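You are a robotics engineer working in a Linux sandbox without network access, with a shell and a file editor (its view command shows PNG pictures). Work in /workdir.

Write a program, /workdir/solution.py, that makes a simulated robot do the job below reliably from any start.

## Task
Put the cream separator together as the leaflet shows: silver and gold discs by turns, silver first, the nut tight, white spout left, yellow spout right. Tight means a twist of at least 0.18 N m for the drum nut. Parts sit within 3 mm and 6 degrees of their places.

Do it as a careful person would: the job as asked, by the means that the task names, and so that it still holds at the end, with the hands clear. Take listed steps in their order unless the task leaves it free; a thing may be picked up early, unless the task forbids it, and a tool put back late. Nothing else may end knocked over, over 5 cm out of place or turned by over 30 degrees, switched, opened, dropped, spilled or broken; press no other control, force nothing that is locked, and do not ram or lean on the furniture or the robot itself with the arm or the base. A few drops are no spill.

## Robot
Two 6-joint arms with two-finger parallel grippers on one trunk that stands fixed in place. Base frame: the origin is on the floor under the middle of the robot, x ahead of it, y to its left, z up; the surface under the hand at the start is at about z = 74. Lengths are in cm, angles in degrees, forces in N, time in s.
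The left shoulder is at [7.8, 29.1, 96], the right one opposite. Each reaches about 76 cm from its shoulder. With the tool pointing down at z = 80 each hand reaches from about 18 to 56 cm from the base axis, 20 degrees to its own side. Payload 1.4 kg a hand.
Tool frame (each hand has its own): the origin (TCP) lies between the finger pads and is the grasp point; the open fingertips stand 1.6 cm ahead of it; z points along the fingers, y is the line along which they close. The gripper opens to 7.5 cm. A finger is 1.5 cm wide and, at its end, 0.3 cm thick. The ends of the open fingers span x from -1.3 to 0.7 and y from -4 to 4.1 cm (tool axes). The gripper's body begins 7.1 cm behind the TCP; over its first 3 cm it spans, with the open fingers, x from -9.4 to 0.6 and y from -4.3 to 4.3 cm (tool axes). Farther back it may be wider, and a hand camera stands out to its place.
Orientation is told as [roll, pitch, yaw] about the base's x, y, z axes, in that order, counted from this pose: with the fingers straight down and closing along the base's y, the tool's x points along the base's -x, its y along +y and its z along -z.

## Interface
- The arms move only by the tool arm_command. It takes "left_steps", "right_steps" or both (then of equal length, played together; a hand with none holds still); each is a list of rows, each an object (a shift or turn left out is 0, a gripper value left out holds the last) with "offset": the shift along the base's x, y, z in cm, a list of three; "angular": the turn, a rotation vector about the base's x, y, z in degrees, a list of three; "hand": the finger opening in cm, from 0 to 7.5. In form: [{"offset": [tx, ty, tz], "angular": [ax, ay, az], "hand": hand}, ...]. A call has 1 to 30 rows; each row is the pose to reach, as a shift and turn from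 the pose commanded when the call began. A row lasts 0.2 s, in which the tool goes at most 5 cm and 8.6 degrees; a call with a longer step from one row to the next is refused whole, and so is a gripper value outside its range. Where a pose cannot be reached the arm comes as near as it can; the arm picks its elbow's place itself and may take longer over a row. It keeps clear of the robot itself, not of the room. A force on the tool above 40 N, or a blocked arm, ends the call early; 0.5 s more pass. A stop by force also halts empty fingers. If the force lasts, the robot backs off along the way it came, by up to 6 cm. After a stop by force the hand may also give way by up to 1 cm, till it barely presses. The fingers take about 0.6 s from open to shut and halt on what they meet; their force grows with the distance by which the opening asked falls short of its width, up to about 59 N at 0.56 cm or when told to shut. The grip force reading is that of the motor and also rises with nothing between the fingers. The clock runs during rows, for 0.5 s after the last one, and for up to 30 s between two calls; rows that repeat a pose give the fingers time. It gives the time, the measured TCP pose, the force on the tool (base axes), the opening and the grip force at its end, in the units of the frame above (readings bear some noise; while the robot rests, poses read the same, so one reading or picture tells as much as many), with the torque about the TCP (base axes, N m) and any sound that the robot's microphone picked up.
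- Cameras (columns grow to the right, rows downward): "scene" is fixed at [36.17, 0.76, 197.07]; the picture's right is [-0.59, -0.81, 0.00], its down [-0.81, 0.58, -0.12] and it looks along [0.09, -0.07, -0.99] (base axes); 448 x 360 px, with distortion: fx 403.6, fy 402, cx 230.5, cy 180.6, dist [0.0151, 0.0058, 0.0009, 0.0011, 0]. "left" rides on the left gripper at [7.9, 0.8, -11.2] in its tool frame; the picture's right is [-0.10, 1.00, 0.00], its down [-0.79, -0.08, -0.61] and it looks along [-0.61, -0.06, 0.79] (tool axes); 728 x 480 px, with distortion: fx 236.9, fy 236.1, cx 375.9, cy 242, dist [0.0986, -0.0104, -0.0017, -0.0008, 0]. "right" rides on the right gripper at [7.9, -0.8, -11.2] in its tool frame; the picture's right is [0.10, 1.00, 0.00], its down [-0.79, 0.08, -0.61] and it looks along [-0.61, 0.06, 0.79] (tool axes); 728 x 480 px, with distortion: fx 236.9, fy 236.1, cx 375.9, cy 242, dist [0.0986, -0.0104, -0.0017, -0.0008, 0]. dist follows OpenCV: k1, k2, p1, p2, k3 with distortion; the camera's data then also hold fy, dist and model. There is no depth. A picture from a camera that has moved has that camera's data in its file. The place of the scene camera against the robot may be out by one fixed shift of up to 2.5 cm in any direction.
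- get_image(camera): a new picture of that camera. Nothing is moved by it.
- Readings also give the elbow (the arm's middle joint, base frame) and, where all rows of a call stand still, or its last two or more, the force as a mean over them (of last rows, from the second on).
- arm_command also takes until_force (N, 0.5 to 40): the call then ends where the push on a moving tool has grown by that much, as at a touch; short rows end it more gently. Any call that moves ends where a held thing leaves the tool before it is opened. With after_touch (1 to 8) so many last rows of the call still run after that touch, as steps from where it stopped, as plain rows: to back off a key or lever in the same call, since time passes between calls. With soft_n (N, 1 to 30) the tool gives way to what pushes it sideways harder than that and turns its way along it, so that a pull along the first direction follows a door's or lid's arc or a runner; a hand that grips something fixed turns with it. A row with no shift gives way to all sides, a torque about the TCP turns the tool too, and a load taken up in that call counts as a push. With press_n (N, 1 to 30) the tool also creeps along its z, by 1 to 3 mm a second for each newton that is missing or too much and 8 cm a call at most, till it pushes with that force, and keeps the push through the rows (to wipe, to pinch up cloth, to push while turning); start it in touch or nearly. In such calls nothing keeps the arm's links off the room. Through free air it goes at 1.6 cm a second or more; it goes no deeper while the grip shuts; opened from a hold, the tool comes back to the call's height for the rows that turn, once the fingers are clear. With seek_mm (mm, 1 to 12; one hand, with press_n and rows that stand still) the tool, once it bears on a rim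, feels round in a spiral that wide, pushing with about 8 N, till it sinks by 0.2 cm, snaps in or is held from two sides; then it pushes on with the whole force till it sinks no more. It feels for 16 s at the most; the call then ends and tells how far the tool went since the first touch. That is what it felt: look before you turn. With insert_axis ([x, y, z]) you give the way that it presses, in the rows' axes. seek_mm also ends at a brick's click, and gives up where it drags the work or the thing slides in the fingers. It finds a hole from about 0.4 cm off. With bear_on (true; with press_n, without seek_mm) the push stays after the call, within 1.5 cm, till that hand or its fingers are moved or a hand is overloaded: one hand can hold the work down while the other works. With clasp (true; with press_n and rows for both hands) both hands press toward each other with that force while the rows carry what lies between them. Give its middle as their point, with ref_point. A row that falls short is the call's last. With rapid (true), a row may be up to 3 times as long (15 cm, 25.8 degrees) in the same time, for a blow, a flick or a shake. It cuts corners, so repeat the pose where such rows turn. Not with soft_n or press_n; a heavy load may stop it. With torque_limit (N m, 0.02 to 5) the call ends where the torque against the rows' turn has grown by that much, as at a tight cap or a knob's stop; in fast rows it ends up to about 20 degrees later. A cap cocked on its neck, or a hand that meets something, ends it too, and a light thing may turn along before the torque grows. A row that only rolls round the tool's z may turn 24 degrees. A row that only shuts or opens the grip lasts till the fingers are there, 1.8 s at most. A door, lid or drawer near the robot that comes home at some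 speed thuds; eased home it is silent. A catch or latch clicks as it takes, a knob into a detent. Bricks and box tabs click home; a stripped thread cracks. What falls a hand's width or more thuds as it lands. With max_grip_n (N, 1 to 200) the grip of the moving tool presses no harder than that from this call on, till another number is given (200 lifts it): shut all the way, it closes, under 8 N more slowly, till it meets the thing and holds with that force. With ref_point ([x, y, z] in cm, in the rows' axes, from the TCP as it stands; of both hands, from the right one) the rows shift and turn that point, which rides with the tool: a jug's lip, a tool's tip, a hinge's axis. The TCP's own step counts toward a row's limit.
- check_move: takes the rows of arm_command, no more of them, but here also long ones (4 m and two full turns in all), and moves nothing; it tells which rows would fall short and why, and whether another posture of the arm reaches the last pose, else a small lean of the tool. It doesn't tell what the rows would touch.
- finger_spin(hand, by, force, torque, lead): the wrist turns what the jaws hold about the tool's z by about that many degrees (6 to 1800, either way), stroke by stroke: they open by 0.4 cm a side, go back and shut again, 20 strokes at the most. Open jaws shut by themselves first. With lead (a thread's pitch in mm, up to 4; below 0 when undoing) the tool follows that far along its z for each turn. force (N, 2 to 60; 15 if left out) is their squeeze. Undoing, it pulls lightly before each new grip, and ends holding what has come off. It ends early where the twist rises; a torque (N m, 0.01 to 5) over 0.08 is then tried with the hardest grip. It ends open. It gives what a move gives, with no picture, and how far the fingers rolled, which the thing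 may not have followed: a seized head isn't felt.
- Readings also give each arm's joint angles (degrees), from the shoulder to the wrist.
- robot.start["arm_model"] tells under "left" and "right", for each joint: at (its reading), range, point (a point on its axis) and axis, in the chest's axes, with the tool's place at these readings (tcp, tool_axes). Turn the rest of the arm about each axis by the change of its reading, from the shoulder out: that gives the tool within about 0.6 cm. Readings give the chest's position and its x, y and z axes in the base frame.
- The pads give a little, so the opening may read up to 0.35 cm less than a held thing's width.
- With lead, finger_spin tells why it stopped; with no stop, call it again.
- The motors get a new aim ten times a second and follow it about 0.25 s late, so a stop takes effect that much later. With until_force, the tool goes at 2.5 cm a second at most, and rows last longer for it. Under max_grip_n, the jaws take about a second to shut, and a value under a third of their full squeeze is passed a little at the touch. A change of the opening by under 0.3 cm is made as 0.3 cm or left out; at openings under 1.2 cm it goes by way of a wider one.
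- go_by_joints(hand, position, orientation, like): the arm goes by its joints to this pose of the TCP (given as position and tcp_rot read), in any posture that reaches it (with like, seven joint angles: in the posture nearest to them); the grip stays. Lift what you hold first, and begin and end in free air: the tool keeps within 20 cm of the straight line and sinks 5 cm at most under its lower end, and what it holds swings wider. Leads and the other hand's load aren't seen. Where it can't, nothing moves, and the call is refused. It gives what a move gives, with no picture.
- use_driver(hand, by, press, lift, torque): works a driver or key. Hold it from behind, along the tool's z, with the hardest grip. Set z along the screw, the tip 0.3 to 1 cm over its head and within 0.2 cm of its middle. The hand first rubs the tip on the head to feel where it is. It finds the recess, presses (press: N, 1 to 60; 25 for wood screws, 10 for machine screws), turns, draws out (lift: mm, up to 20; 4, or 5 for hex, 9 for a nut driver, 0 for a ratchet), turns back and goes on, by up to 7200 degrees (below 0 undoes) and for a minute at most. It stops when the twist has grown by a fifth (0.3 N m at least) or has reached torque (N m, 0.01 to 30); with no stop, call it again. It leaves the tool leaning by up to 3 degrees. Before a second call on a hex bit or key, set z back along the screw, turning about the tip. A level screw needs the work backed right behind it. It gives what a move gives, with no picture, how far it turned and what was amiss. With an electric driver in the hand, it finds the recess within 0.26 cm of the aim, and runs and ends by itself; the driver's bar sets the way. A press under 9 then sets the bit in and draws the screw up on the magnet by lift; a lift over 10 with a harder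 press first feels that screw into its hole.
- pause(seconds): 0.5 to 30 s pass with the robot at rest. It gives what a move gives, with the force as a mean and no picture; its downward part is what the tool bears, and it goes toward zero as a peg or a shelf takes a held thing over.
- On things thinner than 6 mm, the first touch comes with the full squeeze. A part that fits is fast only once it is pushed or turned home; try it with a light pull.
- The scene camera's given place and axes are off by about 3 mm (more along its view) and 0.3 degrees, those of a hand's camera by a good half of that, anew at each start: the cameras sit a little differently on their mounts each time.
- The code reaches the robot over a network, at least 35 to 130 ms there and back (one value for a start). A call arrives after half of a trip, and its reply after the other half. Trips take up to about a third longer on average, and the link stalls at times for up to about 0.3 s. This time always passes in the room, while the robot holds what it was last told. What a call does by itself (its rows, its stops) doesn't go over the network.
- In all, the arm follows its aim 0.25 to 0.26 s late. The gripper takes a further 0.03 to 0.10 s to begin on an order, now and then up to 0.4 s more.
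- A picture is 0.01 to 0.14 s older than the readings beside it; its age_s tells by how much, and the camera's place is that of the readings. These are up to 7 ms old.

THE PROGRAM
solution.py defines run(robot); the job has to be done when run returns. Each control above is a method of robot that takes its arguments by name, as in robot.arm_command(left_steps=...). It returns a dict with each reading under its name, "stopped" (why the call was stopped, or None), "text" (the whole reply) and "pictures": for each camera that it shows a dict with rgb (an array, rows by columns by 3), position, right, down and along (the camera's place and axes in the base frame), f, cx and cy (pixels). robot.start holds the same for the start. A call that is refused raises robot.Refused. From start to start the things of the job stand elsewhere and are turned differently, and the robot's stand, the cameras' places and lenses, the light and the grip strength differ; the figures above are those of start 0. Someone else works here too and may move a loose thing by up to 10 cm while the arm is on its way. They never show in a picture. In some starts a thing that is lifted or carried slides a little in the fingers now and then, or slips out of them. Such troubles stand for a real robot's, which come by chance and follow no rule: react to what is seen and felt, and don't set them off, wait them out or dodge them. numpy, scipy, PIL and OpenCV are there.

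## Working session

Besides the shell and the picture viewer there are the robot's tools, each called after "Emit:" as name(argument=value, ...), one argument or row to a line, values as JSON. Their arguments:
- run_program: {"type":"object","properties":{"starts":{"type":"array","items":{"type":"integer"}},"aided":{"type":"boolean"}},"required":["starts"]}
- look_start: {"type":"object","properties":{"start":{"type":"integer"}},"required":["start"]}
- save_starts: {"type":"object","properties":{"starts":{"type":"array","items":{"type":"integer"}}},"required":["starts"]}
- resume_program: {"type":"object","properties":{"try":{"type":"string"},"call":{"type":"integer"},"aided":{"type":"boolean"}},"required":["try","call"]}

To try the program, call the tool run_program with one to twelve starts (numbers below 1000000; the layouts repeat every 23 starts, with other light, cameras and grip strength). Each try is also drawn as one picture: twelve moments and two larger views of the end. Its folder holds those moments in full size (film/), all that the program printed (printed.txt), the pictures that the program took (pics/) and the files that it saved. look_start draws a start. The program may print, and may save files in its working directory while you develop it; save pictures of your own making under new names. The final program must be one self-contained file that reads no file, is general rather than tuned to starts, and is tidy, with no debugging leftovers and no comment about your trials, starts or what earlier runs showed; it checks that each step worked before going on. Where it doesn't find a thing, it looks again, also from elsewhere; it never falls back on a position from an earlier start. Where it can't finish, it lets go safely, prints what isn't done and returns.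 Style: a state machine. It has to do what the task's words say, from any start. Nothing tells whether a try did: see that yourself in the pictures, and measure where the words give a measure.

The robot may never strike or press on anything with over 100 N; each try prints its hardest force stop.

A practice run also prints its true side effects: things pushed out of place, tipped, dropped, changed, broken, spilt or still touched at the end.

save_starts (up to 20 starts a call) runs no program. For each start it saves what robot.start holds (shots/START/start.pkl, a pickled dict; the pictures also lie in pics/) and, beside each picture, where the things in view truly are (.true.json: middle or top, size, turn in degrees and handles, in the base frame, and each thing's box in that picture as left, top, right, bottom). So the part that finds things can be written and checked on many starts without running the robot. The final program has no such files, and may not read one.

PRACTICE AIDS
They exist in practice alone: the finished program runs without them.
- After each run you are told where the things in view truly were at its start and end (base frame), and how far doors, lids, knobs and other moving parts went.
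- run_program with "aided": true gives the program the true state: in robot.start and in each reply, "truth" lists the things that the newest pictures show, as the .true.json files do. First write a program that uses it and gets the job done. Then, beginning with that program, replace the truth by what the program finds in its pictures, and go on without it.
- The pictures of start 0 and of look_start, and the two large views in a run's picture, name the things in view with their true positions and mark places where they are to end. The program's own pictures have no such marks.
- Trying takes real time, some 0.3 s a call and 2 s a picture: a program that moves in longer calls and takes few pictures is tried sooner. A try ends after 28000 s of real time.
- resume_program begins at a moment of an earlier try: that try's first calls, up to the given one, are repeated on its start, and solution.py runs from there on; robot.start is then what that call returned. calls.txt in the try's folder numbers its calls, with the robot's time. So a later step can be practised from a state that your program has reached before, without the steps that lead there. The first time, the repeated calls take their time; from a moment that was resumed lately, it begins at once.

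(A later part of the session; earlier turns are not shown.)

```bash
cd /workdir; cat src/00_head* src/20_parts*
```

```text
"""Assembles the cream separator: a state machine over look, pick, place and check steps."""
import copy
import itertools
from collections import Counter, namedtuple
from contextlib import suppress
from functools import cached_property

import cv2
import numpy as np
from scipy.linalg import block_diag
from scipy.ndimage import map_coordinates
from scipy.spatial.transform import Rotation

UP = np.array([0.0, 0.0, 1.0])
TOOL_DOWN = np.diag([-1.0, 1.0, -1.0])


class Trouble(Exception):
    """A step did not go as planned."""


class NoWay(Trouble):
    """An arm can't get to a place; it hasn't set out."""


# ---------------------------------------------------------------- geometry

def unit(v):
    return v / np.linalg.norm(v, axis=-1, keepdims=True)


def cross(a, b):
    return np.array([a[1] * b[2] - a[2] * b[1], a[2] * b[0] - a[0] * b[2], a[0] * b[1] - a[1] * b[0]])


def turn(w):
    """Rotation matrix of a rotation vector (radians)."""
    return cv2.Rodrigues(np.asarray(w, float))[0]


def turn_vector(R):
    return Rotation.from_matrix(R).as_rotvec()


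def squared_up(axes):
    """The rotation matrix whose columns come nearest to three axes."""
    u, _, v = np.linalg.svd(np.array(axes, float).T)
    return u @ v


def spin(degrees):
    return turn(UP * np.radians(degrees))


def turn_onto(a, b):
    """The shortest rotation that takes direction a to direction b."""
    w = cross(a, b)
    s = np.linalg.norm(w)
    return np.eye(3) if s < 1e-9 else turn(w / s * np.arctan2(s, a @ b))


def heading(v):
    return np.degrees(np.arctan2(v[1], v[0]))


def level(degrees):
    return np.array([np.cos(np.radians(degrees)), np.sin(np.radians(degrees)), 0.0])


def wrap(degrees, period=360.0):
    return (degrees + period / 2) % period - period / 2


def angle_between(a, b):
    return np.degrees(np.arctan2(np.linalg.norm(cross(a, b)), a @ b))


def tool_axes(azimuth, tilt, roll=0.0):
    """The tool leaning from straight down toward an azimuth, then rolled about the fingers."""
    return Rotation.from_euler("zyz", [roll, -tilt, azimuth], degrees=True).as_matrix() @ TOOL_DOWN


class Pose:
    """A rigid placement: position p and rotation R."""

    def __init__(self, p=(0, 0, 0), R=None):
        self.p = np.array(p, float)
        self.R = np.eye(3) if R is None else np.array(R, float)

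    def __mul__(self, other):
        return Pose(self.p + self.R @ other.p, self.R @ other.R)

    def __call__(self, points):
        return np.asarray(points, float) @ self.R.T + self.p

    def inverse(self):
        return Pose(-self.R.T @ self.p, self.R.T)

    def shifted(self, d):
        return Pose(self.p + np.asarray(d, float), self.R)

    def turned(self, R, about):
        return Pose(about + R @ (self.p - about), R @ self.R)

    def toward(self, other, share):
        w = turn_vector(other.R @ self.R.T)
        return Pose(self.p + share * (other.p - self.p), turn(share * w) @ self.R)

    @property
    def axis(self):
        return self.R[:, 2]

    @property
    def yaw(self):
        return heading(self.R[:, 0])


# ---------------------------------------------------------------- the parts

TABLE, TRAY, TALLEST = 74.0, 74.8, 86.0     # heights of the table, of the boards on it, and of the tallest loose part
WORK_AREA = ((26.0, 82.0), (-72.0, 62.0))

# Colours are ranges of log(red / green), log(blue / green) and log(brightness).
SILVER = ((-0.25, 0.18), (-0.3, 0.25), (-1.1, 2))
GREY = ((-0.3, 0.35), (-0.5, 0.35), (-2.6, 2))
GOLD = ((0.0, 0.55), (-9, -0.7), (-2, 2))
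BRASS = ((0.0, 0.65), (-9, -0.5), (-2.2, 2))
BLUE = ((-9, -0.25), (0.2, 9), (-2.2, 2))
GREEN = ((-9, -0.12), (-0.9, 0.05), (-2.2, 2))
RED = ((0.6, 9), (-9, 0.2), (-1.4, 2))
MAROON = ((0.5, 9), (-9, 0.2), (-3.5, -0.7))
BLACK = ((-0.6, 0.6), (-1.5, 0.6), (-9, -1.3))


def spout(top):
    """The lines and the rod of a level trough that points along x."""
    lines = [((5.9, y, top), (13.4, y, top), 1.0) for y in (-1.1, -0.85, 0.85, 1.1)]
    lines += [((5.9, y, top - 1.6), (13.4, y, top - 1.6), 0.3) for y in (-1.1, 1.1)]
    return dict(lines=lines, rods=[((7.0, 0, top - 0.8), (12.8, 0, top - 0.8), 1.3, 0)])


def label_lines():
    """The border of the label on the stand, which faces away from the crank."""
    low, high = ([r * level(180 + a) + z * UP for a in np.linspace(-34.5, 34.5, 7)] for r, z in ((5.07, 3.85), (4.82, 6.4)))
    border = low + high[::-1] + low[:1]
    return [(a, b, 2.0 if a[2] != b[2] else 0.5) for a, b in zip(border, border[1:])]


def foot_marks():
    return [(spin(a) @ (2.55, y, 0.97), spin(a) @ (3.35, y, 0.97), 2.0) for a in (0, 90, 180, 270) for y in (-0.1, 0.1)]


DISC = [(0.84, 1.4, .7), (1.2, 1.4, 0), (2.6, 0, 0), (2.8, 0, 1), (2.8, 0.24, .5), (1.28, 1.7, 1), (0.84, 1.7, 1)]
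SHAPES = {
    "stand": Shape([(0, 0, 0), (7.5, 0.15, .7), (7.5, 0.97, .7), (7.0, 1.5, .5), (5.24, 1.5, .2), (4.64, 8.05, .1), (5.38, 9.2, .3),
                    (5.38, 11.52, .7), (5.2, 11.8, .3), (5.0, 11.8, 1), (5.0, 9.95, .2), (0, 9.95, 0)], MAROON, label_lines(),
                   [((4.9, 0, 6), (8.4, 0, 6), 0.55, 1), ((8.6, 0, 6), (8.6, -6.3, 6), 0.55, 0.5),
                    ((9.0, -6.3, 6), (13.4, -6.3, 6), 1.1, 1)]),
    "foot": Shape([(0, 0, 0), (3.42, 0.1, .5), (3.42, 0.97, 1), (2.46, 0.97, .7), (1.28, 2.13, .5), (0.81, 2.13, .3),
                   (0.81, 8.0, .5), (0.61, 8.15, 0), (0.61, 9.5, .3), (0.48, 9.7, 1), (0, 9.7, 0)], GREY, foot_marks(), period=90.0),
    "silver": Shape(DISC, SILVER),
    "gold": Shape(DISC, GOLD),
    "neck": Shape([(0.82, 1.4, 0), (1.1, 1.3, 0), (2.6, 0, 0), (2.86, 0.03, 1), (1.25, 1.5, .3), (1.25, 2.8, 1), (0.82, 2.8, 1)], BLUE),
    "hood": Shape([(0.84, 6.2, 0), (3.05, 4.3, 0), (3.05, 0, 0), (3.29, 0, .5), (3.29, 4.5, 1), (1.79, 6.0, .5),
                   (1.79, 7.2, 1), (0.84, 7.2, 1)], GREY),
    "nut": Shape([(0.62, 0, 0), (1.48, 0, .5), (1.48, 1.4, 1), (0.62, 1.4, 1)], BRASS),
    "white": Shape([(3.69, 0.8, .7), (5.55, 0.8, 0), (5.55, 0, 0), (5.85, 0, 1), (5.85, 5.6, 1), (5.57, 5.6, 1),
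                    (5.57, 1.1, .3), (4.0, 1.1, 0), (4.0, 2.6, .7), (3.69, 2.6, .7)], GREY, **spout(2.3)),
    "yellow": Shape([(2.48, 0.7, .7), (5.1, 0.7, 0), (5.1, 0, 0), (5.45, 0, 0), (5.45, 0.7, 0), (5.85, 0.7, 1), (5.85, 4.6, 1),
                     (5.63, 4.6, 1), (5.63, 0.95, .3), (2.48, 0.95, 1)], GOLD, **spout(2.4)),
    "chamber": Shape([(0, 0.7, 0), (5.1, 0.7, 0), (5.1, 0, 0), (5.45, 0, 0), (5.45, 0.7, 0), (5.85, 0.7, 1), (5.85, 4.0, 1),
                      (5.6, 4.0, 1), (5.6, 0.96, .3), (3.12, 0.96, .2), (3.12, 1.77, .7), (2.92, 1.77, .7), (2.92, 0.96, .3),
                      (0, 0.96, 0)], GREEN),
    "float": Shape([(0, 0, 0), (2.62, 0.12, 1), (2.62, 0.99, .7), (2.46, 1.26, .5), (0.81, 1.26, .2), (0.81, 2.53, .4),
                    (0.63, 2.75, .5), (0, 2.75, 0)], RED),
    "bowl": Shape([(0, 0.7, 0), (5.1, 0.7, 0), (5.1, 0, 0), (5.45, 0, 0), (5.45, 0.7, 0), (5.8, 0.7, .3), (7.99, 4.0, .7),
                   (7.99, 8.5, 1), (7.69, 8.5, 1), (7.69, 4.0, .5), (5.53, 1.0, .3), (1.2, 1.0, 0), (1.2, 3.41, 1), (0.87, 3.41, 1),
                   (0.87, 1.0, 0), (0, 1.0, 0)], GREY),
    "plug": Shape([(0, 0, 0), (0.58, 0.02, 3), (0.58, 8.97, 0), (1.19, 8.97, 1), (1.19, 10.6, .3), (1.0, 10.8, 1), (0, 10.8, 0)], BLACK),
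}
COUNTS = dict.fromkeys(SHAPES, 1) | {"silver": 5, "gold": 4}
REST = dict.fromkeys(SHAPES, TRAY) | {"stand": TABLE, "silver": TRAY + 1.3, "gold": TRAY + 1.3}
SIDES = {"foot": 107.0, "hood": 90.0, "plug": 86.0}     # the lean of the parts that can come to lie on their side
HEADS = ("hood",)                                       # those that can be righted from their head, by way of their side
WEIGHTS = {"foot": 1.6, "hood": 1.7, "white": 0.9, "yellow": 0.9, "chamber": 0.9, "bowl": 3.4}    # N
PEG = Shape([(0, -1.3, 0), (0.8, -1.3, 0), (0.8, 1.6, 0), (0, 1.6, 0)])
BOARD = Shape([(0, 0, 0), (15, 0, 0), (15, TRAY - TABLE, 0), (0, TRAY - TABLE, 0)])
SPOUT_ROOM = Shape([(0, 0, 0), (0.01, 0, 0), (0, 0.01, 0)], rods=[((7, 0, 1.55), (13, 0, 1.55), 2.4, 0)])    # a spout, with a margin
HOLDERS = {"silver": PEG, "gold": PEG, "plug": Shape([(0, -0.3, 0), (1.4, -0.3, 0), (1.4, 1.8, 0), (0, 1.8, 0)])}

# How a part is pinched: the pinch's distance from the axis, the height of the fingertips, the height at which the
# fingers are centred on it, the width between the pads, the opening on the way there, and the squeeze.
Pinch = namedtuple("Pinch", "offset tip level width opening force")
PINCHES = {
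    "stand": Pinch(5.19, 10.35, 11.7, 0.45, 3.0, 200),
    "foot": Pinch(0, 5.0, 6.5, 1.6, 4.5, 200),
    "silver": Pinch(0, -0.6, 0.2, 5.6, 7.5, 25),
    "gold": Pinch(0, -0.6, 0.2, 5.6, 7.5, 25),
    "neck": Pinch(0, 1.7, 2.5, 2.45, 5.0, 30),
    "hood": Pinch(0, 1.8, 3.2, 6.6, 7.5, 40),
    "nut": Pinch(0, 0.35, 1.0, 2.95, 4.8, 40),
    "white": Pinch(5.71, 3.4, 5.4, 0.35, 2.4, 200),
    "yellow": Pinch(5.74, 2.4, 4.4, 0.35, 2.6, 200),
    "chamber": Pinch(5.74, 1.9, 3.9, 0.35, 2.6, 200),
    "float": Pinch(0, 1.5, 2.2, 1.6, 4.0, 30),
    "bowl": Pinch(7.85, 5.6, 8.2, 0.35, 3.0, 200),
    "plug": Pinch(0, 8.8, 9.9, 2.4, 5.0, 200),
}

# The leaflet's steps. Heights are over the table: where the part sits, and below which it is threaded on or in. The bases
# are the parts that it is lined up with. The turn is from the crank's direction. A part may be let go a drop over its
# seat, or twisted clockwise before it is let go. One with play in its seat is centred by eye. It has to look right from
# so many places. The hand may lean by so much, or the camera would see too little. The posture is upright unless given.
Step = namedtuple("Step", "kind seat entry bases turn drop twist play looks tilt posture",
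                  defaults=((), None, 0, 0, False, 1, 75, Pose()))
STEPS = [Step("foot", 10.0, 11.8, ("stand",), turn=0, tilt=45)]
STEPS += [Step(("silver", "gold")[i % 2], 11.05 + 0.4 * i, 19.7, ("stand", "foot"), drop=1.2) for i in range(9)]
STEPS += [Step("neck", 14.65, 19.7, ("stand", "foot")),
          Step("hood", 11.0, 19.7, ("stand", "foot", "neck"), tilt=45),
          Step("nut", 19.2, 19.7, ("hood", "foot"), twist=50),
          Step("white", 11.0, 19.7, ("stand", "hood", "nut"), turn=90, play=True, looks=2),
          Step("yellow", 15.9, 19.7, ("stand", "hood", "nut", "white"), turn=-90, play=True, looks=2),
          Step("chamber", 19.8, 20.5, ("stand", "white", "yellow"), play=True),
          Step("float", 20.8, 23.8, ("yellow", "chamber"), play=True, tilt=35),
          Step("bowl", 23.1, 23.8, ("white", "yellow", "chamber"), play=True, tilt=35),
          Step("plug", 24.05, 28.0, ("bowl",), drop=0.15, looks=2, tilt=65)]
RINGS = ("white", "yellow", "chamber", "bowl")      # they sit on one another, and their plays add up
NUT_SEAT = 18.2         # where the nut is when it is screwed down
NUT_TORQUE = 0.38       # N m beyond what the wrist reads while the nut turns freely
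```

```bash
cd /workdir; cat src/10_vision*
```

```text
# ---------------------------------------------------------------- pictures and edge fitting

# Outline of the left hand in its own picture, shut and wide open; the right hand is its mirror image.
FINGER_OUTLINES = np.array([
    [[[375, 209], [380, 225], [385, 330], [313, 330], [317, 300], [365, 238]],
     [[314, 214], [320, 228], [319, 360], [207, 328], [215, 313], [288, 243]]],
    [[[378, 209], [372, 222], [372, 330], [445, 330], [432, 287], [388, 237]],
     [[441, 203], [438, 215], [449, 330], [577, 330], [540, 292], [470, 238]]]], float)
PALM_OUTLINE = np.array([[205, 318], [585, 305], [585, 480], [205, 480]], float)
FINE = 4096     # to save memory, tones and grains are kept as whole numbers, so many to the unit


class View:
    """One picture with its lens and the pose of its camera (x right, y down, z along)."""

    def __init__(self, picture, hand=None, opening=None):
        rgb = np.ascontiguousarray(picture["rgb"])
        self.focal = np.array([picture["f"], picture.get("fy", picture["f"])], float)
        self.centre = np.array([picture["cx"], picture["cy"]], float)
        self.dist = np.array(picture.get("dist", np.zeros(5)), float)
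        self.pose = Pose(picture["position"], squared_up([picture["right"], picture["down"], picture["along"]]))
        self.size = np.array(rgb.shape[1::-1])
        self.white = max(float(np.percentile(rgb[::4, ::4, 1], 90)), 100.0)
        r, g, b = cv2.split(cv2.GaussianBlur(rgb.astype(np.float32), (0, 0), 0.5) * (FINE / self.white))
        self.tone = cv2.merge([(r + g + b) / 3, 0.9 * (r - g), 0.7 * ((r + g) / 2 - b)]).astype(np.int16)
        self.free = np.ones(rgb.shape[:2], np.uint8)
        if hand:
            for outline in [f[0] + opening / 7.5 * (f[1] - f[0]) for f in FINGER_OUTLINES] + [PALM_OUTLINE]:
                outline = outline if hand == "left" else outline * [-1, 1] + [2 * self.centre[0], 0]
                cv2.fillPoly(self.free, [np.round(outline).astype(np.int32)], 0)
            self.free = cv2.erode(self.free, np.ones((9, 9), np.uint8))
        self.free[:3], self.free[-3:], self.free[:, :3], self.free[:, -3:] = 0, 0, 0, 0
        self.smooth = cv2.GaussianBlur(rgb, (0, 0), 1.0)

    @cached_property
    def grain(self):
        """At each pixel, the doubled direction of the edge there; its length tells how clear the edge is."""
        gx, gy = (cv2.Sobel(self.tone, cv2.CV_32F, *d, scale=1.5 / 8) for d in ((1, 0), (0, 1)))
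        xx, xy, yy = (gx * gx).sum(2), (gx * gy).sum(2), (gy * gy).sum(2)
        energy = xx + yy + (0.07 * (self.tone[..., 0] + np.float32(0.2 * FINE))) ** 2
        return cv2.GaussianBlur(np.dstack([xx - yy, 2 * xy]) * (FINE / energy[..., None]), (0, 0), 0.8).astype(np.int16)

    def likeness(self, colour, pixels):
        """How well some pixels keep within a colour's three ranges, from 0 to 1."""
        r, g, b = np.moveaxis(self.lookup(self.smooth, pixels).astype(np.float32) + 4, -1, 0)
        out = 1.0
        for hue, (low, high), soft in zip(np.log([r / g, b / g, (r + g + b) / 3 / self.white]), colour, (0.08, 0.12, 0.3)):
            out = out * np.clip(0.5 + np.minimum(hue - low, high - hue) / (2 * soft), 0, 1)
        return out

    def project(self, points):
        """Pixels of points in the base frame; what lies outside the lens's field gets a far pixel."""
        c = (points - self.pose.p) @ self.pose.R
        depth = np.maximum(c[..., 2], 1e-3)
        x, y = c[..., 0] / depth, c[..., 1] / depth
        r2 = np.minimum(x * x + y * y, 4.0)
        k1, k2, p1, p2, k3 = self.dist
        k = 1 + r2 * (k1 + r2 * (k2 + r2 * k3))
        uv = np.stack([x * k + 2 * p1 * x * y + p2 * (r2 + 2 * x * x),
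                       y * k + 2 * p2 * x * y + p1 * (r2 + 2 * y * y)], -1)
        return np.where(r2[..., None] < 4.0, uv * self.focal + self.centre, -1e3)

    def sees(self, pixels):
        i = np.clip(np.round(pixels).astype(int), 0, self.size - 1)
        return self.free[i[..., 1], i[..., 0]] > 0

    def pixel_size(self, point):
        """About how many centimetres a pixel spans at that point."""
        return max((point - self.pose.p) @ self.pose.axis, 4.0) / self.focal[0]

    @staticmethod
    def lookup(image, pixels):
        """Bilinear values of an image at an array of pixels of any shape."""
        flat = pixels.reshape(-1, 2)
        padded = np.zeros((len(flat) // 512 * 512 + 512, 2), np.float32)
        padded[:len(flat)] = flat
        out = cv2.remap(image, padded.reshape(-1, 512, 2), None, cv2.INTER_LINEAR, borderMode=cv2.BORDER_REPLICATE)
        return out.reshape(len(padded), -1)[:len(flat)].reshape(pixels.shape[:-1] + image.shape[2:])

    def share(self, colour, points):
        """The mean likeness to a colour over the last axis of some points, and the part of them in sight."""
        pixels = self.project(points)
        seen = self.sees(pixels)
        return (self.likeness(colour, pixels) * seen).sum(-1) / (seen.sum(-1) + 1e-6), seen.mean(-1)

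    def edge_peaks(self, pixels, normals, reach):
        """For each point: the offsets of the edges along its normal, and how telling each is (0 to 1)."""
        s = np.arange(-reach - 1.5, reach + 1.6, 0.5)
        line = pixels[:, None] + s[:, None] * normals[:, None]
        side = 1.2 * normals[:, None, ::-1] * [1, -1]
        tone = sum(self.lookup(self.tone, line + k * side) / np.float32(3 * FINE) for k in (-1, 0, 1))
        step = np.linalg.norm(tone[:, 3:] - tone[:, :-3], axis=2)
        clear = self.sees(line)
        a, b, c = step[:, :-2], step[:, 1:-1], step[:, 2:]
        peak = (b > a) & (b >= c) & clear[:, 4:-1] & clear[:, 1:-4]
        offsets = (s[4:-1] + s[1:-4]) / 2 + 0.25 * (a - c) / np.minimum(a - 2 * b + c, -1e-6) * peak
        faint = 0.06 * ((tone[:, 4:-1, 0] + tone[:, 1:-4, 0]) / 2 + 0.2)
        return offsets, peak * b * b / (b * b + faint * faint)

    def edge_score(self, points, tangents, weights):
        """How well edges through the points, along the tangents, fit the picture; sums over the last axis."""
        pixels = self.project(points)
        t = self.project(points + 0.02 * tangents) - pixels
        t /= np.linalg.norm(t, axis=-1, keepdims=True) + 1e-9
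        facing = np.stack([t[..., 1] ** 2 - t[..., 0] ** 2, -2 * t[..., 0] * t[..., 1]], -1)
        weights = weights * self.sees(pixels)
        return (weights * (self.lookup(self.grain, pixels) * facing).sum(-1)).sum(-1) / FINE, weights.sum(-1)


class Shape:
    """A body of revolution, by a closed profile of (radius, height, weight of the edge at that corner).

    Lines (start, end, weight) and rods (start, end, radius, weight) are what tells its turn about its axis."""

    def __init__(self, profile, colour=None, lines=(), rods=(), period=360.0):
        self.profile = np.array(profile, float)
        self.colour, self.period = colour, period
        self.lines = [(np.array(a, float), np.array(b, float), w) for a, b, w in lines]
        self.rods = [(np.array(a, float), np.array(b, float), r, w) for a, b, r, w in rods]
        self.radius, self.height = self.profile[:, :2].max(0)
        self.middle = UP * self.height / 2
        self.extent = max([np.hypot(self.radius, self.height / 2)] + [np.linalg.norm(b - self.middle) + r for _, b, r, _ in self.rods])

    def laid(self, R):
        """The pose in which the body has some orientation, its middle over the origin and its lowest point level with it."""
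        lowest = (self.profile[:, 1] * R[2, 2] - self.profile[:, 0] * np.hypot(*R[:2, 2])).min()
        return Pose([*-(R @ self.middle)[:2], -lowest], R)

    def skin(self, count):
        """Points spread evenly over the surface."""
        corners = self.profile[:, :2]
        areas = np.linalg.norm(np.diff(corners, axis=0), axis=1) * (corners[1:, 0] + corners[:-1, 0])
        edges = np.r_[0, np.cumsum(areas)] / areas.sum()
        r, z = (np.interp((np.arange(count) + 0.5) / count, edges, c) for c in corners.T)
        a = 2.39996 * np.arange(count)
        return np.c_[r * np.cos(a), r * np.sin(a), z]

    @cached_property
    def landmarks(self):
        """A few points that span the body."""
        return np.vstack([self.skin(14)] + [rod[:2] for rod in self.rods])

    @cached_property
    def balls(self):
        """Centres and radii of small balls that stand for the body when it is carried."""
        out = [np.c_[self.skin(160), np.zeros(160)]]
        out += [np.c_[np.linspace(a, b, 6), np.full(6, r)] for a, b, r, _ in self.rods]
        return np.vstack(out)

    @cached_property
    def distance_map(self):
        solid = np.zeros((int(20 * (self.height + 4)), int(20 * (self.radius + 2))), np.uint8)
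        cv2.fillPoly(solid, [np.round(20 * (self.profile[:, :2] + [0, 2])).astype(np.int32)], 1)
        return (cv2.distanceTransform(1 - solid, cv2.DIST_L2, 5) - cv2.distanceTransform(solid, cv2.DIST_L2, 5)) / 20

    def distance(self, points):
        """Signed distance of points in the body's frame from its surface."""
        place = np.stack([np.hypot(points[..., 0], points[..., 1]), points[..., 2] + 2], -1)
        inside = np.clip(place, 0, [self.radius + 1.9, self.height + 3.9])
        out = View.lookup(self.distance_map, 20 * inside) + 0.8 * np.linalg.norm(place - inside, axis=-1)
        for a, b, r, _ in self.rods:
            u = np.clip((points - a) @ (b - a) / ((b - a) @ (b - a)), 0, 1)
            out = np.minimum(out, np.linalg.norm(points - a - u[..., None] * (b - a), axis=-1) - r)
        return out

    def hides(self, eye, points):
        """Which points lie behind the body as seen from the eye (all in the body's frame)."""
        (r0, z0), (r1, z1) = self.profile[:, :2].T, np.roll(self.profile[:, :2], -1, 0).T
        z1 = np.where(abs(z1 - z0) < 1e-3, z0 + 1e-3, z1)
        d = unit(eye - points)
        slope = (r1 - r0) / (z1 - z0)
        r = r0 + slope * (points[:, 2:] - z0)
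        dr = slope * d[:, 2:]
        a = (d[:, :2] ** 2).sum(1)[:, None] - dr * dr
        b = (d[:, :2] * points[:, :2]).sum(1)[:, None] - r * dr
        c = (points[:, :2] ** 2).sum(1)[:, None] - r * r
        det = b * b - a * c
        root = np.sqrt(np.maximum(det, 0))
        far = np.linalg.norm(eye - points, axis=1)[:, None]
        hidden = np.zeros(len(points), bool)
        for sign in (-1, 1):
            t = (-b + sign * root) / np.where(abs(a) < 1e-9, 1e-9, a)
            u = (points[:, 2:] + t * d[:, 2:] - z0) / (z1 - z0)
            hidden |= ((det > 0) & (t > 0.08) & (t < far) & (u >= 0) & (u <= 1)).any(1)
        return hidden

    def rods_hide(self, eye, points):
        """The same for its rods."""
        behind, d = np.zeros(len(points), bool), unit(eye - points)
        for a, b, r, _ in self.rods:
            to = np.linspace(a, b, 10)[:, None] - points
            along = (to * d).sum(2)
            behind |= ((along > r) & (along < np.linalg.norm(eye - points, axis=1)) & ((to * to).sum(2) - along ** 2 < r * r)).any(0)
        return behind

    @staticmethod
    def stroke(a, b, weight, spacing, place=-1.0):
        n = int(np.clip(np.linalg.norm(b - a) / spacing, 2, 40))
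        u = (np.arange(n)[:, None] + 0.5) / n
        return np.c_[a + u * (b - a), np.tile(np.r_[unit(b - a), weight], (n, 1)), place + u]

    def round_edges(self, eye, spacing):
        found = []
        far, bearing = np.hypot(eye[0], eye[1]), np.arctan2(eye[1], eye[0])
        for i, (r, z, weight) in enumerate(self.profile):
            if weight > 0:
                n = int(np.clip(2 * np.pi * r / spacing, 12, 140))
                a = bearing + (np.arange(n) + 0.5) * 2 * np.pi / n
                c, s, one = np.cos(a), np.sin(a), np.ones(n)
                found.append(np.c_[r * c, r * s, z * one, -s, c, 0 * one, weight * one, i * one])
            r1, z1 = self.profile[(i + 1) % len(self.profile), :2]
            grazing = (r - (r1 - r) / (z1 - z) * (z - eye[2])) / (far + 1e-6) if z1 - z > 0.35 else 1.0
            if abs(grazing) < 0.97:
                for a in np.degrees(bearing + np.array([-1, 1]) * np.arccos(grazing)):
                    found.append(self.stroke(r * level(a) + z * UP, r1 * level(a) + z1 * UP, 1.0, spacing, i))
        return found

    def straight_edges(self, eye, spacing):
        found = [self.stroke(a, b, weight, spacing) for a, b, weight in self.lines]
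        for a, b, r, weight in self.rods:
            side = r * unit(np.cross(b - a, eye - a))
            found += [self.stroke(a + k * side, b + k * side, weight, spacing) for k in (-1, 1) if weight]
        return found

    def outline(self, eye, spacing, round_edges=True, straight_edges=False):
        """Points, tangents, weights and profile places of the edges that show from the eye."""
        found = np.vstack([np.zeros((0, 8))] + (self.round_edges(eye, spacing) if round_edges else [])
                          + (self.straight_edges(eye, spacing) if straight_edges else []))
        found = found[~self.hides(eye, found[:, :3] + 0.01 * unit(found[:, :3] * [1, 1, 0] + 1e-9))]
        return found[:, :3], found[:, 3:6], found[:, 6], found[:, 7]


def hidden(eye, points, hiders):
    """Which points some bodies hide from an eye."""
    out = np.zeros(len(points), bool)
    for shape, pose in hiders:
        back = pose.inverse()
        sight = back(eye), back(points[~out])
        out[~out] = shape.hides(*sight) | shape.rods_hide(*sight)
    return out


class Trace:
    """A body's expected edges in one view, and the picture's edges near them."""

    def __init__(self, view, shape, pose, reach, hiders=(), turned=False):
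        spacing = 4.0 * view.pixel_size(pose(shape.middle))
        local, tangents, weights, places = shape.outline(pose.inverse()(view.pose.p), spacing, True, turned)
        points = pose(local)
        pixels = view.project(points)
        along = view.project(pose(local + 0.02 * tangents)) - pixels
        keep = view.sees(pixels) & (np.linalg.norm(along, axis=1) > 0.016 / spacing)
        keep[keep] = ~hidden(view.pose.p, points[keep], hiders)
        self.shown = weights[keep].sum() / (weights.sum() + 1e-9)
        self.points, self.pixels, self.weights, self.places = points[keep], pixels[keep], weights[keep], places[keep]
        normals = unit(along[keep])[:, ::-1] * [1, -1]
        moved = view.project(self.points[:, None] + 0.01 * np.eye(3)) - self.pixels[:, None]
        self.slope = np.einsum("nij,nj->ni", moved, normals) / 0.01
        self.offsets, self.telling = view.edge_peaks(self.pixels, normals, reach)

    def jacobian(self, about):
        """Pixels along each normal per shift of the body and per turn of it about a point."""
        return np.c_[self.slope, np.cross(self.points - about, self.slope)]

    def pull(self, shift, blur):
        """Where the nearby edges draw each point, and how firmly."""
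        w = self.telling * np.exp(-0.5 * ((self.offsets - shift[:, None]) / blur) ** 2)
        total = w.sum(1)
        return (w * self.offsets).sum(1) / (total + 1e-9), self.weights * total / (total + 0.25)

    def hits(self):
        """The weight of the expected edges that the picture shows."""
        return float(self.weights @ (self.telling * np.exp(-0.5 * (self.offsets / 0.8) ** 2)).max(1, initial=0))


def spread(across, up, lean, turn_=0.1):
    """Covariance of a pose from how far it may be off: level and upright (cm), lean and turn (degrees)."""
    return np.diag(np.r_[across, across, up, np.radians([lean, lean, turn_])] ** 2)


def lever(arm):
    """The shift and turn at the end of a lever arm, per shift and turn at its root."""
    return np.block([[np.eye(3), np.cross(arm, np.eye(3))], [np.zeros((3, 3)), np.eye(3)]])


BLURS = (2, 1.3, 0.9, 0.8)
WIDE_BLURS = (8, 5, 3.5, 2.5, 1.8, 1.3, 0.9, 0.8)


class Fit:
    """A rigid group of bodies [(shape, pose in the group)], moved from a guess onto the edges of one picture or more."""

    def __init__(self, view, group, guess, doubt, hiders=(), turned=False, blurs=BLURS, expected=None, more=()):
        self.view, self.more, self.group, self.hiders, self.turned, self.pose = view, more, group, list(hiders), turned, guess
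        expected = expected or guess
        prior = np.linalg.inv(doubt)
        for blur in blurs:
            traces = self.trace(2.5 * blur + 0.5)
            slopes = [t.jacobian(self.pose.p) for t in traces]
            off = np.r_[self.pose.p - expected.p, turn_vector(self.pose.R @ expected.R.T)]
            trust = 1 / blur ** 2 / (1 + sum(t.weights.sum() for t in traces) / 150)
            step = np.zeros(6)
            for _ in range(4):
                self.information, pull = np.zeros((6, 6)), -prior @ off
                for t, J in zip(traces, slopes):
                    aim, w = t.pull(J @ step, blur)
                    self.information += trust * J.T @ (J * w[:, None])
                    pull += trust * J.T @ (w * aim)
                step = np.linalg.solve(self.information + prior, pull)
            self.pose = Pose(self.pose.p + step[:3], turn(step[3:]) @ self.pose.R)
        self.doubt = np.linalg.inv(self.information + prior)
        self.traces = self.trace(2.0)
        self.weight = sum(t.weights.sum() for t in self.traces)
        self.match = sum(t.hits() for t in self.traces) / (self.weight + 5.0)
        self.shown = self.traces[0].shown

    def trace(self, reach):
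        bodies = [(shape, self.pose * place) for shape, place in self.group]
        return [Trace(view, *body, reach, self.hiders + [b for b in bodies if b is not body], self.turned)
                for view in (self.view, *self.more) for body in bodies]


def best_fit(view, shape, guesses, doubt, hiders, blurs=BLURS, expected=None):
    """The best of a body's fits from some guesses; the first has a small lead."""
    fits = [Fit(view, [(shape, Pose())], guess, doubt, hiders, True, blurs, expected) for guess in guesses]
    return max(fits, key=lambda fit: fit.match + 0.02 * (fit is fits[0]))


def turned_about(shape, pose):
    """A pose, and the same turned a little either way if that shows on the body."""
    return [pose] + [pose * Pose(R=spin(angle)) for angle in (-7, -3.5, 3.5, 7) if shape.lines]


def leaning(shape, pose):
    """A slender body's pose tipped a little to each side."""
    return [pose.turned(turn(0.07 * level(a)), pose.p) for a in range(0, 360, 45) if shape.height > 5 * shape.radius]


def shift_scores(view, shape, pose, shifts, hiders):
    """For each of some small shifts of a body: how much of its outline a picture shows, and how much it could."""
    spacing = max(5 * view.pixel_size(pose(shape.middle)), 0.12 * shape.radius)
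    local, tangents, weights, _ = shape.outline(pose.inverse()(view.pose.p), spacing)
    keep = ~hidden(view.pose.p, pose(local), hiders)
    points, tangents, weights = pose(local[keep]), tangents[keep] @ pose.R.T, weights[keep]
    t = view.project(points + 0.02 * tangents) - view.project(points)
    t /= np.linalg.norm(t, axis=1, keepdims=True) + 1e-9
    facing = np.c_[t[:, 1] ** 2 - t[:, 0] ** 2, -2 * t[:, 0] * t[:, 1]]
    pixels = view.project(points + shifts[:, None])
    w = weights * view.sees(pixels)
    return np.array([(w * (view.lookup(view.grain, pixels) * facing).sum(2)).sum(1) / FINE, w.sum(1) + 0.2 * weights.sum() + 1])


def align(view, shape, pose, reach, depth, hiders=()):
    """The pose shifted across the line of sight and along it to where the edges fit best, and that score."""
    sight = unit(pose(shape.middle) - view.pose.p)
    size = view.pixel_size(pose(shape.middle))
    across = unit(np.cross(sight, view.pose.R[:, 1]))
    s = np.arange(-np.ceil(reach / size / 1.3), np.ceil(reach / size / 1.3) + 1) * size * 1.3
    shifts = (s[:, None, None] * across + s[None, :, None] * np.cross(sight, across)).reshape(-1, 3)
    shifts = shifts[np.linalg.norm(shifts, axis=1) < reach + size]
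    stride = 1.5 * size * np.linalg.norm(pose.p - view.pose.p) / max(shape.radius, shape.height / 2)
    layers = stride * np.arange(-np.round(depth / stride), np.round(depth / stride) + 1)
    shifts = (shifts + layers[:, None, None] * sight).reshape(-1, 3)
    scores = np.concatenate([np.divide(*shift_scores(view, shape, pose, some, hiders)) for some in np.array_split(shifts, len(shifts) // 800 + 1)])
    return pose.shifted(shifts[scores.argmax()]), scores.max()


def turn_scores(view, shape, pose, turns, hiders=()):
    """Evidence in one picture for each of some turns (degrees) of a body about its own axis."""
    scores = []
    for angle in turns:
        turned = pose * Pose(R=spin(angle))
        local, tangents, weights, _ = shape.outline(turned.inverse()(view.pose.p), 0.3, False, True)
        points = turned(local)
        total, weight = view.edge_score(points, tangents @ turned.R.T, weights * ~hidden(view.pose.p, points, hiders))
        scores.append(total - 0.15 * weight)
    return np.array(scores)


def colour_peaks(view, shape, rest, area, count):
    """The places in an area (x and y limits) where a body resting as given would best cover its colour."""
    step = float(np.clip(0.2 * shape.radius, 0.4, 0.9))
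    x, y = np.meshgrid(np.arange(*area[0], step), np.arange(*area[1], step))
    places = np.stack([x, y, 0 * x], -1)
    middles = places + rest(shape.middle)
    near = view.sees(view.project(middles)) & (np.linalg.norm(middles - view.pose.p, axis=2) < 32 + 4 * shape.radius)
    score = np.zeros(x.shape, np.float32)
    score[near], seen = view.share(shape.colour, places[near][:, None] + rest(0.9 * (shape.skin(36) - shape.middle) + shape.middle))
    near[near] = (score[near] > 0.3) & (seen > 0.55)
    score[~near] = 0
    skin = rest(shape.skin(36)) - rest(shape.middle)
    sight = unit(middles[near] - view.pose.p)[:, None]
    flat = skin - (skin * sight).sum(2, keepdims=True) * sight
    across = unit(np.cross(sight, UP))
    a = np.radians(np.arange(0, 360, 30))[:, None]
    ways = np.cos(a) * across + np.sin(a) * np.cross(sight, across)
    halo = ways * (np.einsum("nkj,nmj->nkm", ways, flat).max(2, keepdims=True) * 1.1 + 0.6)
    score[near] -= 0.6 * view.share(shape.colour, middles[near][:, None] + halo)[0]
    window = np.ones((2 * int(0.8 * shape.radius / step) + 1,) * 2, np.uint8)
    score += 1e-5 * np.random.default_rng(0).random(score.shape).astype(np.float32)
    peaks = np.argwhere((score == cv2.dilate(score, window)) & (score > 0.2))
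    return [rest.shifted(places[i, j]) for i, j in sorted(peaks, key=lambda p: -score[p[0], p[1]])[:count]]
```

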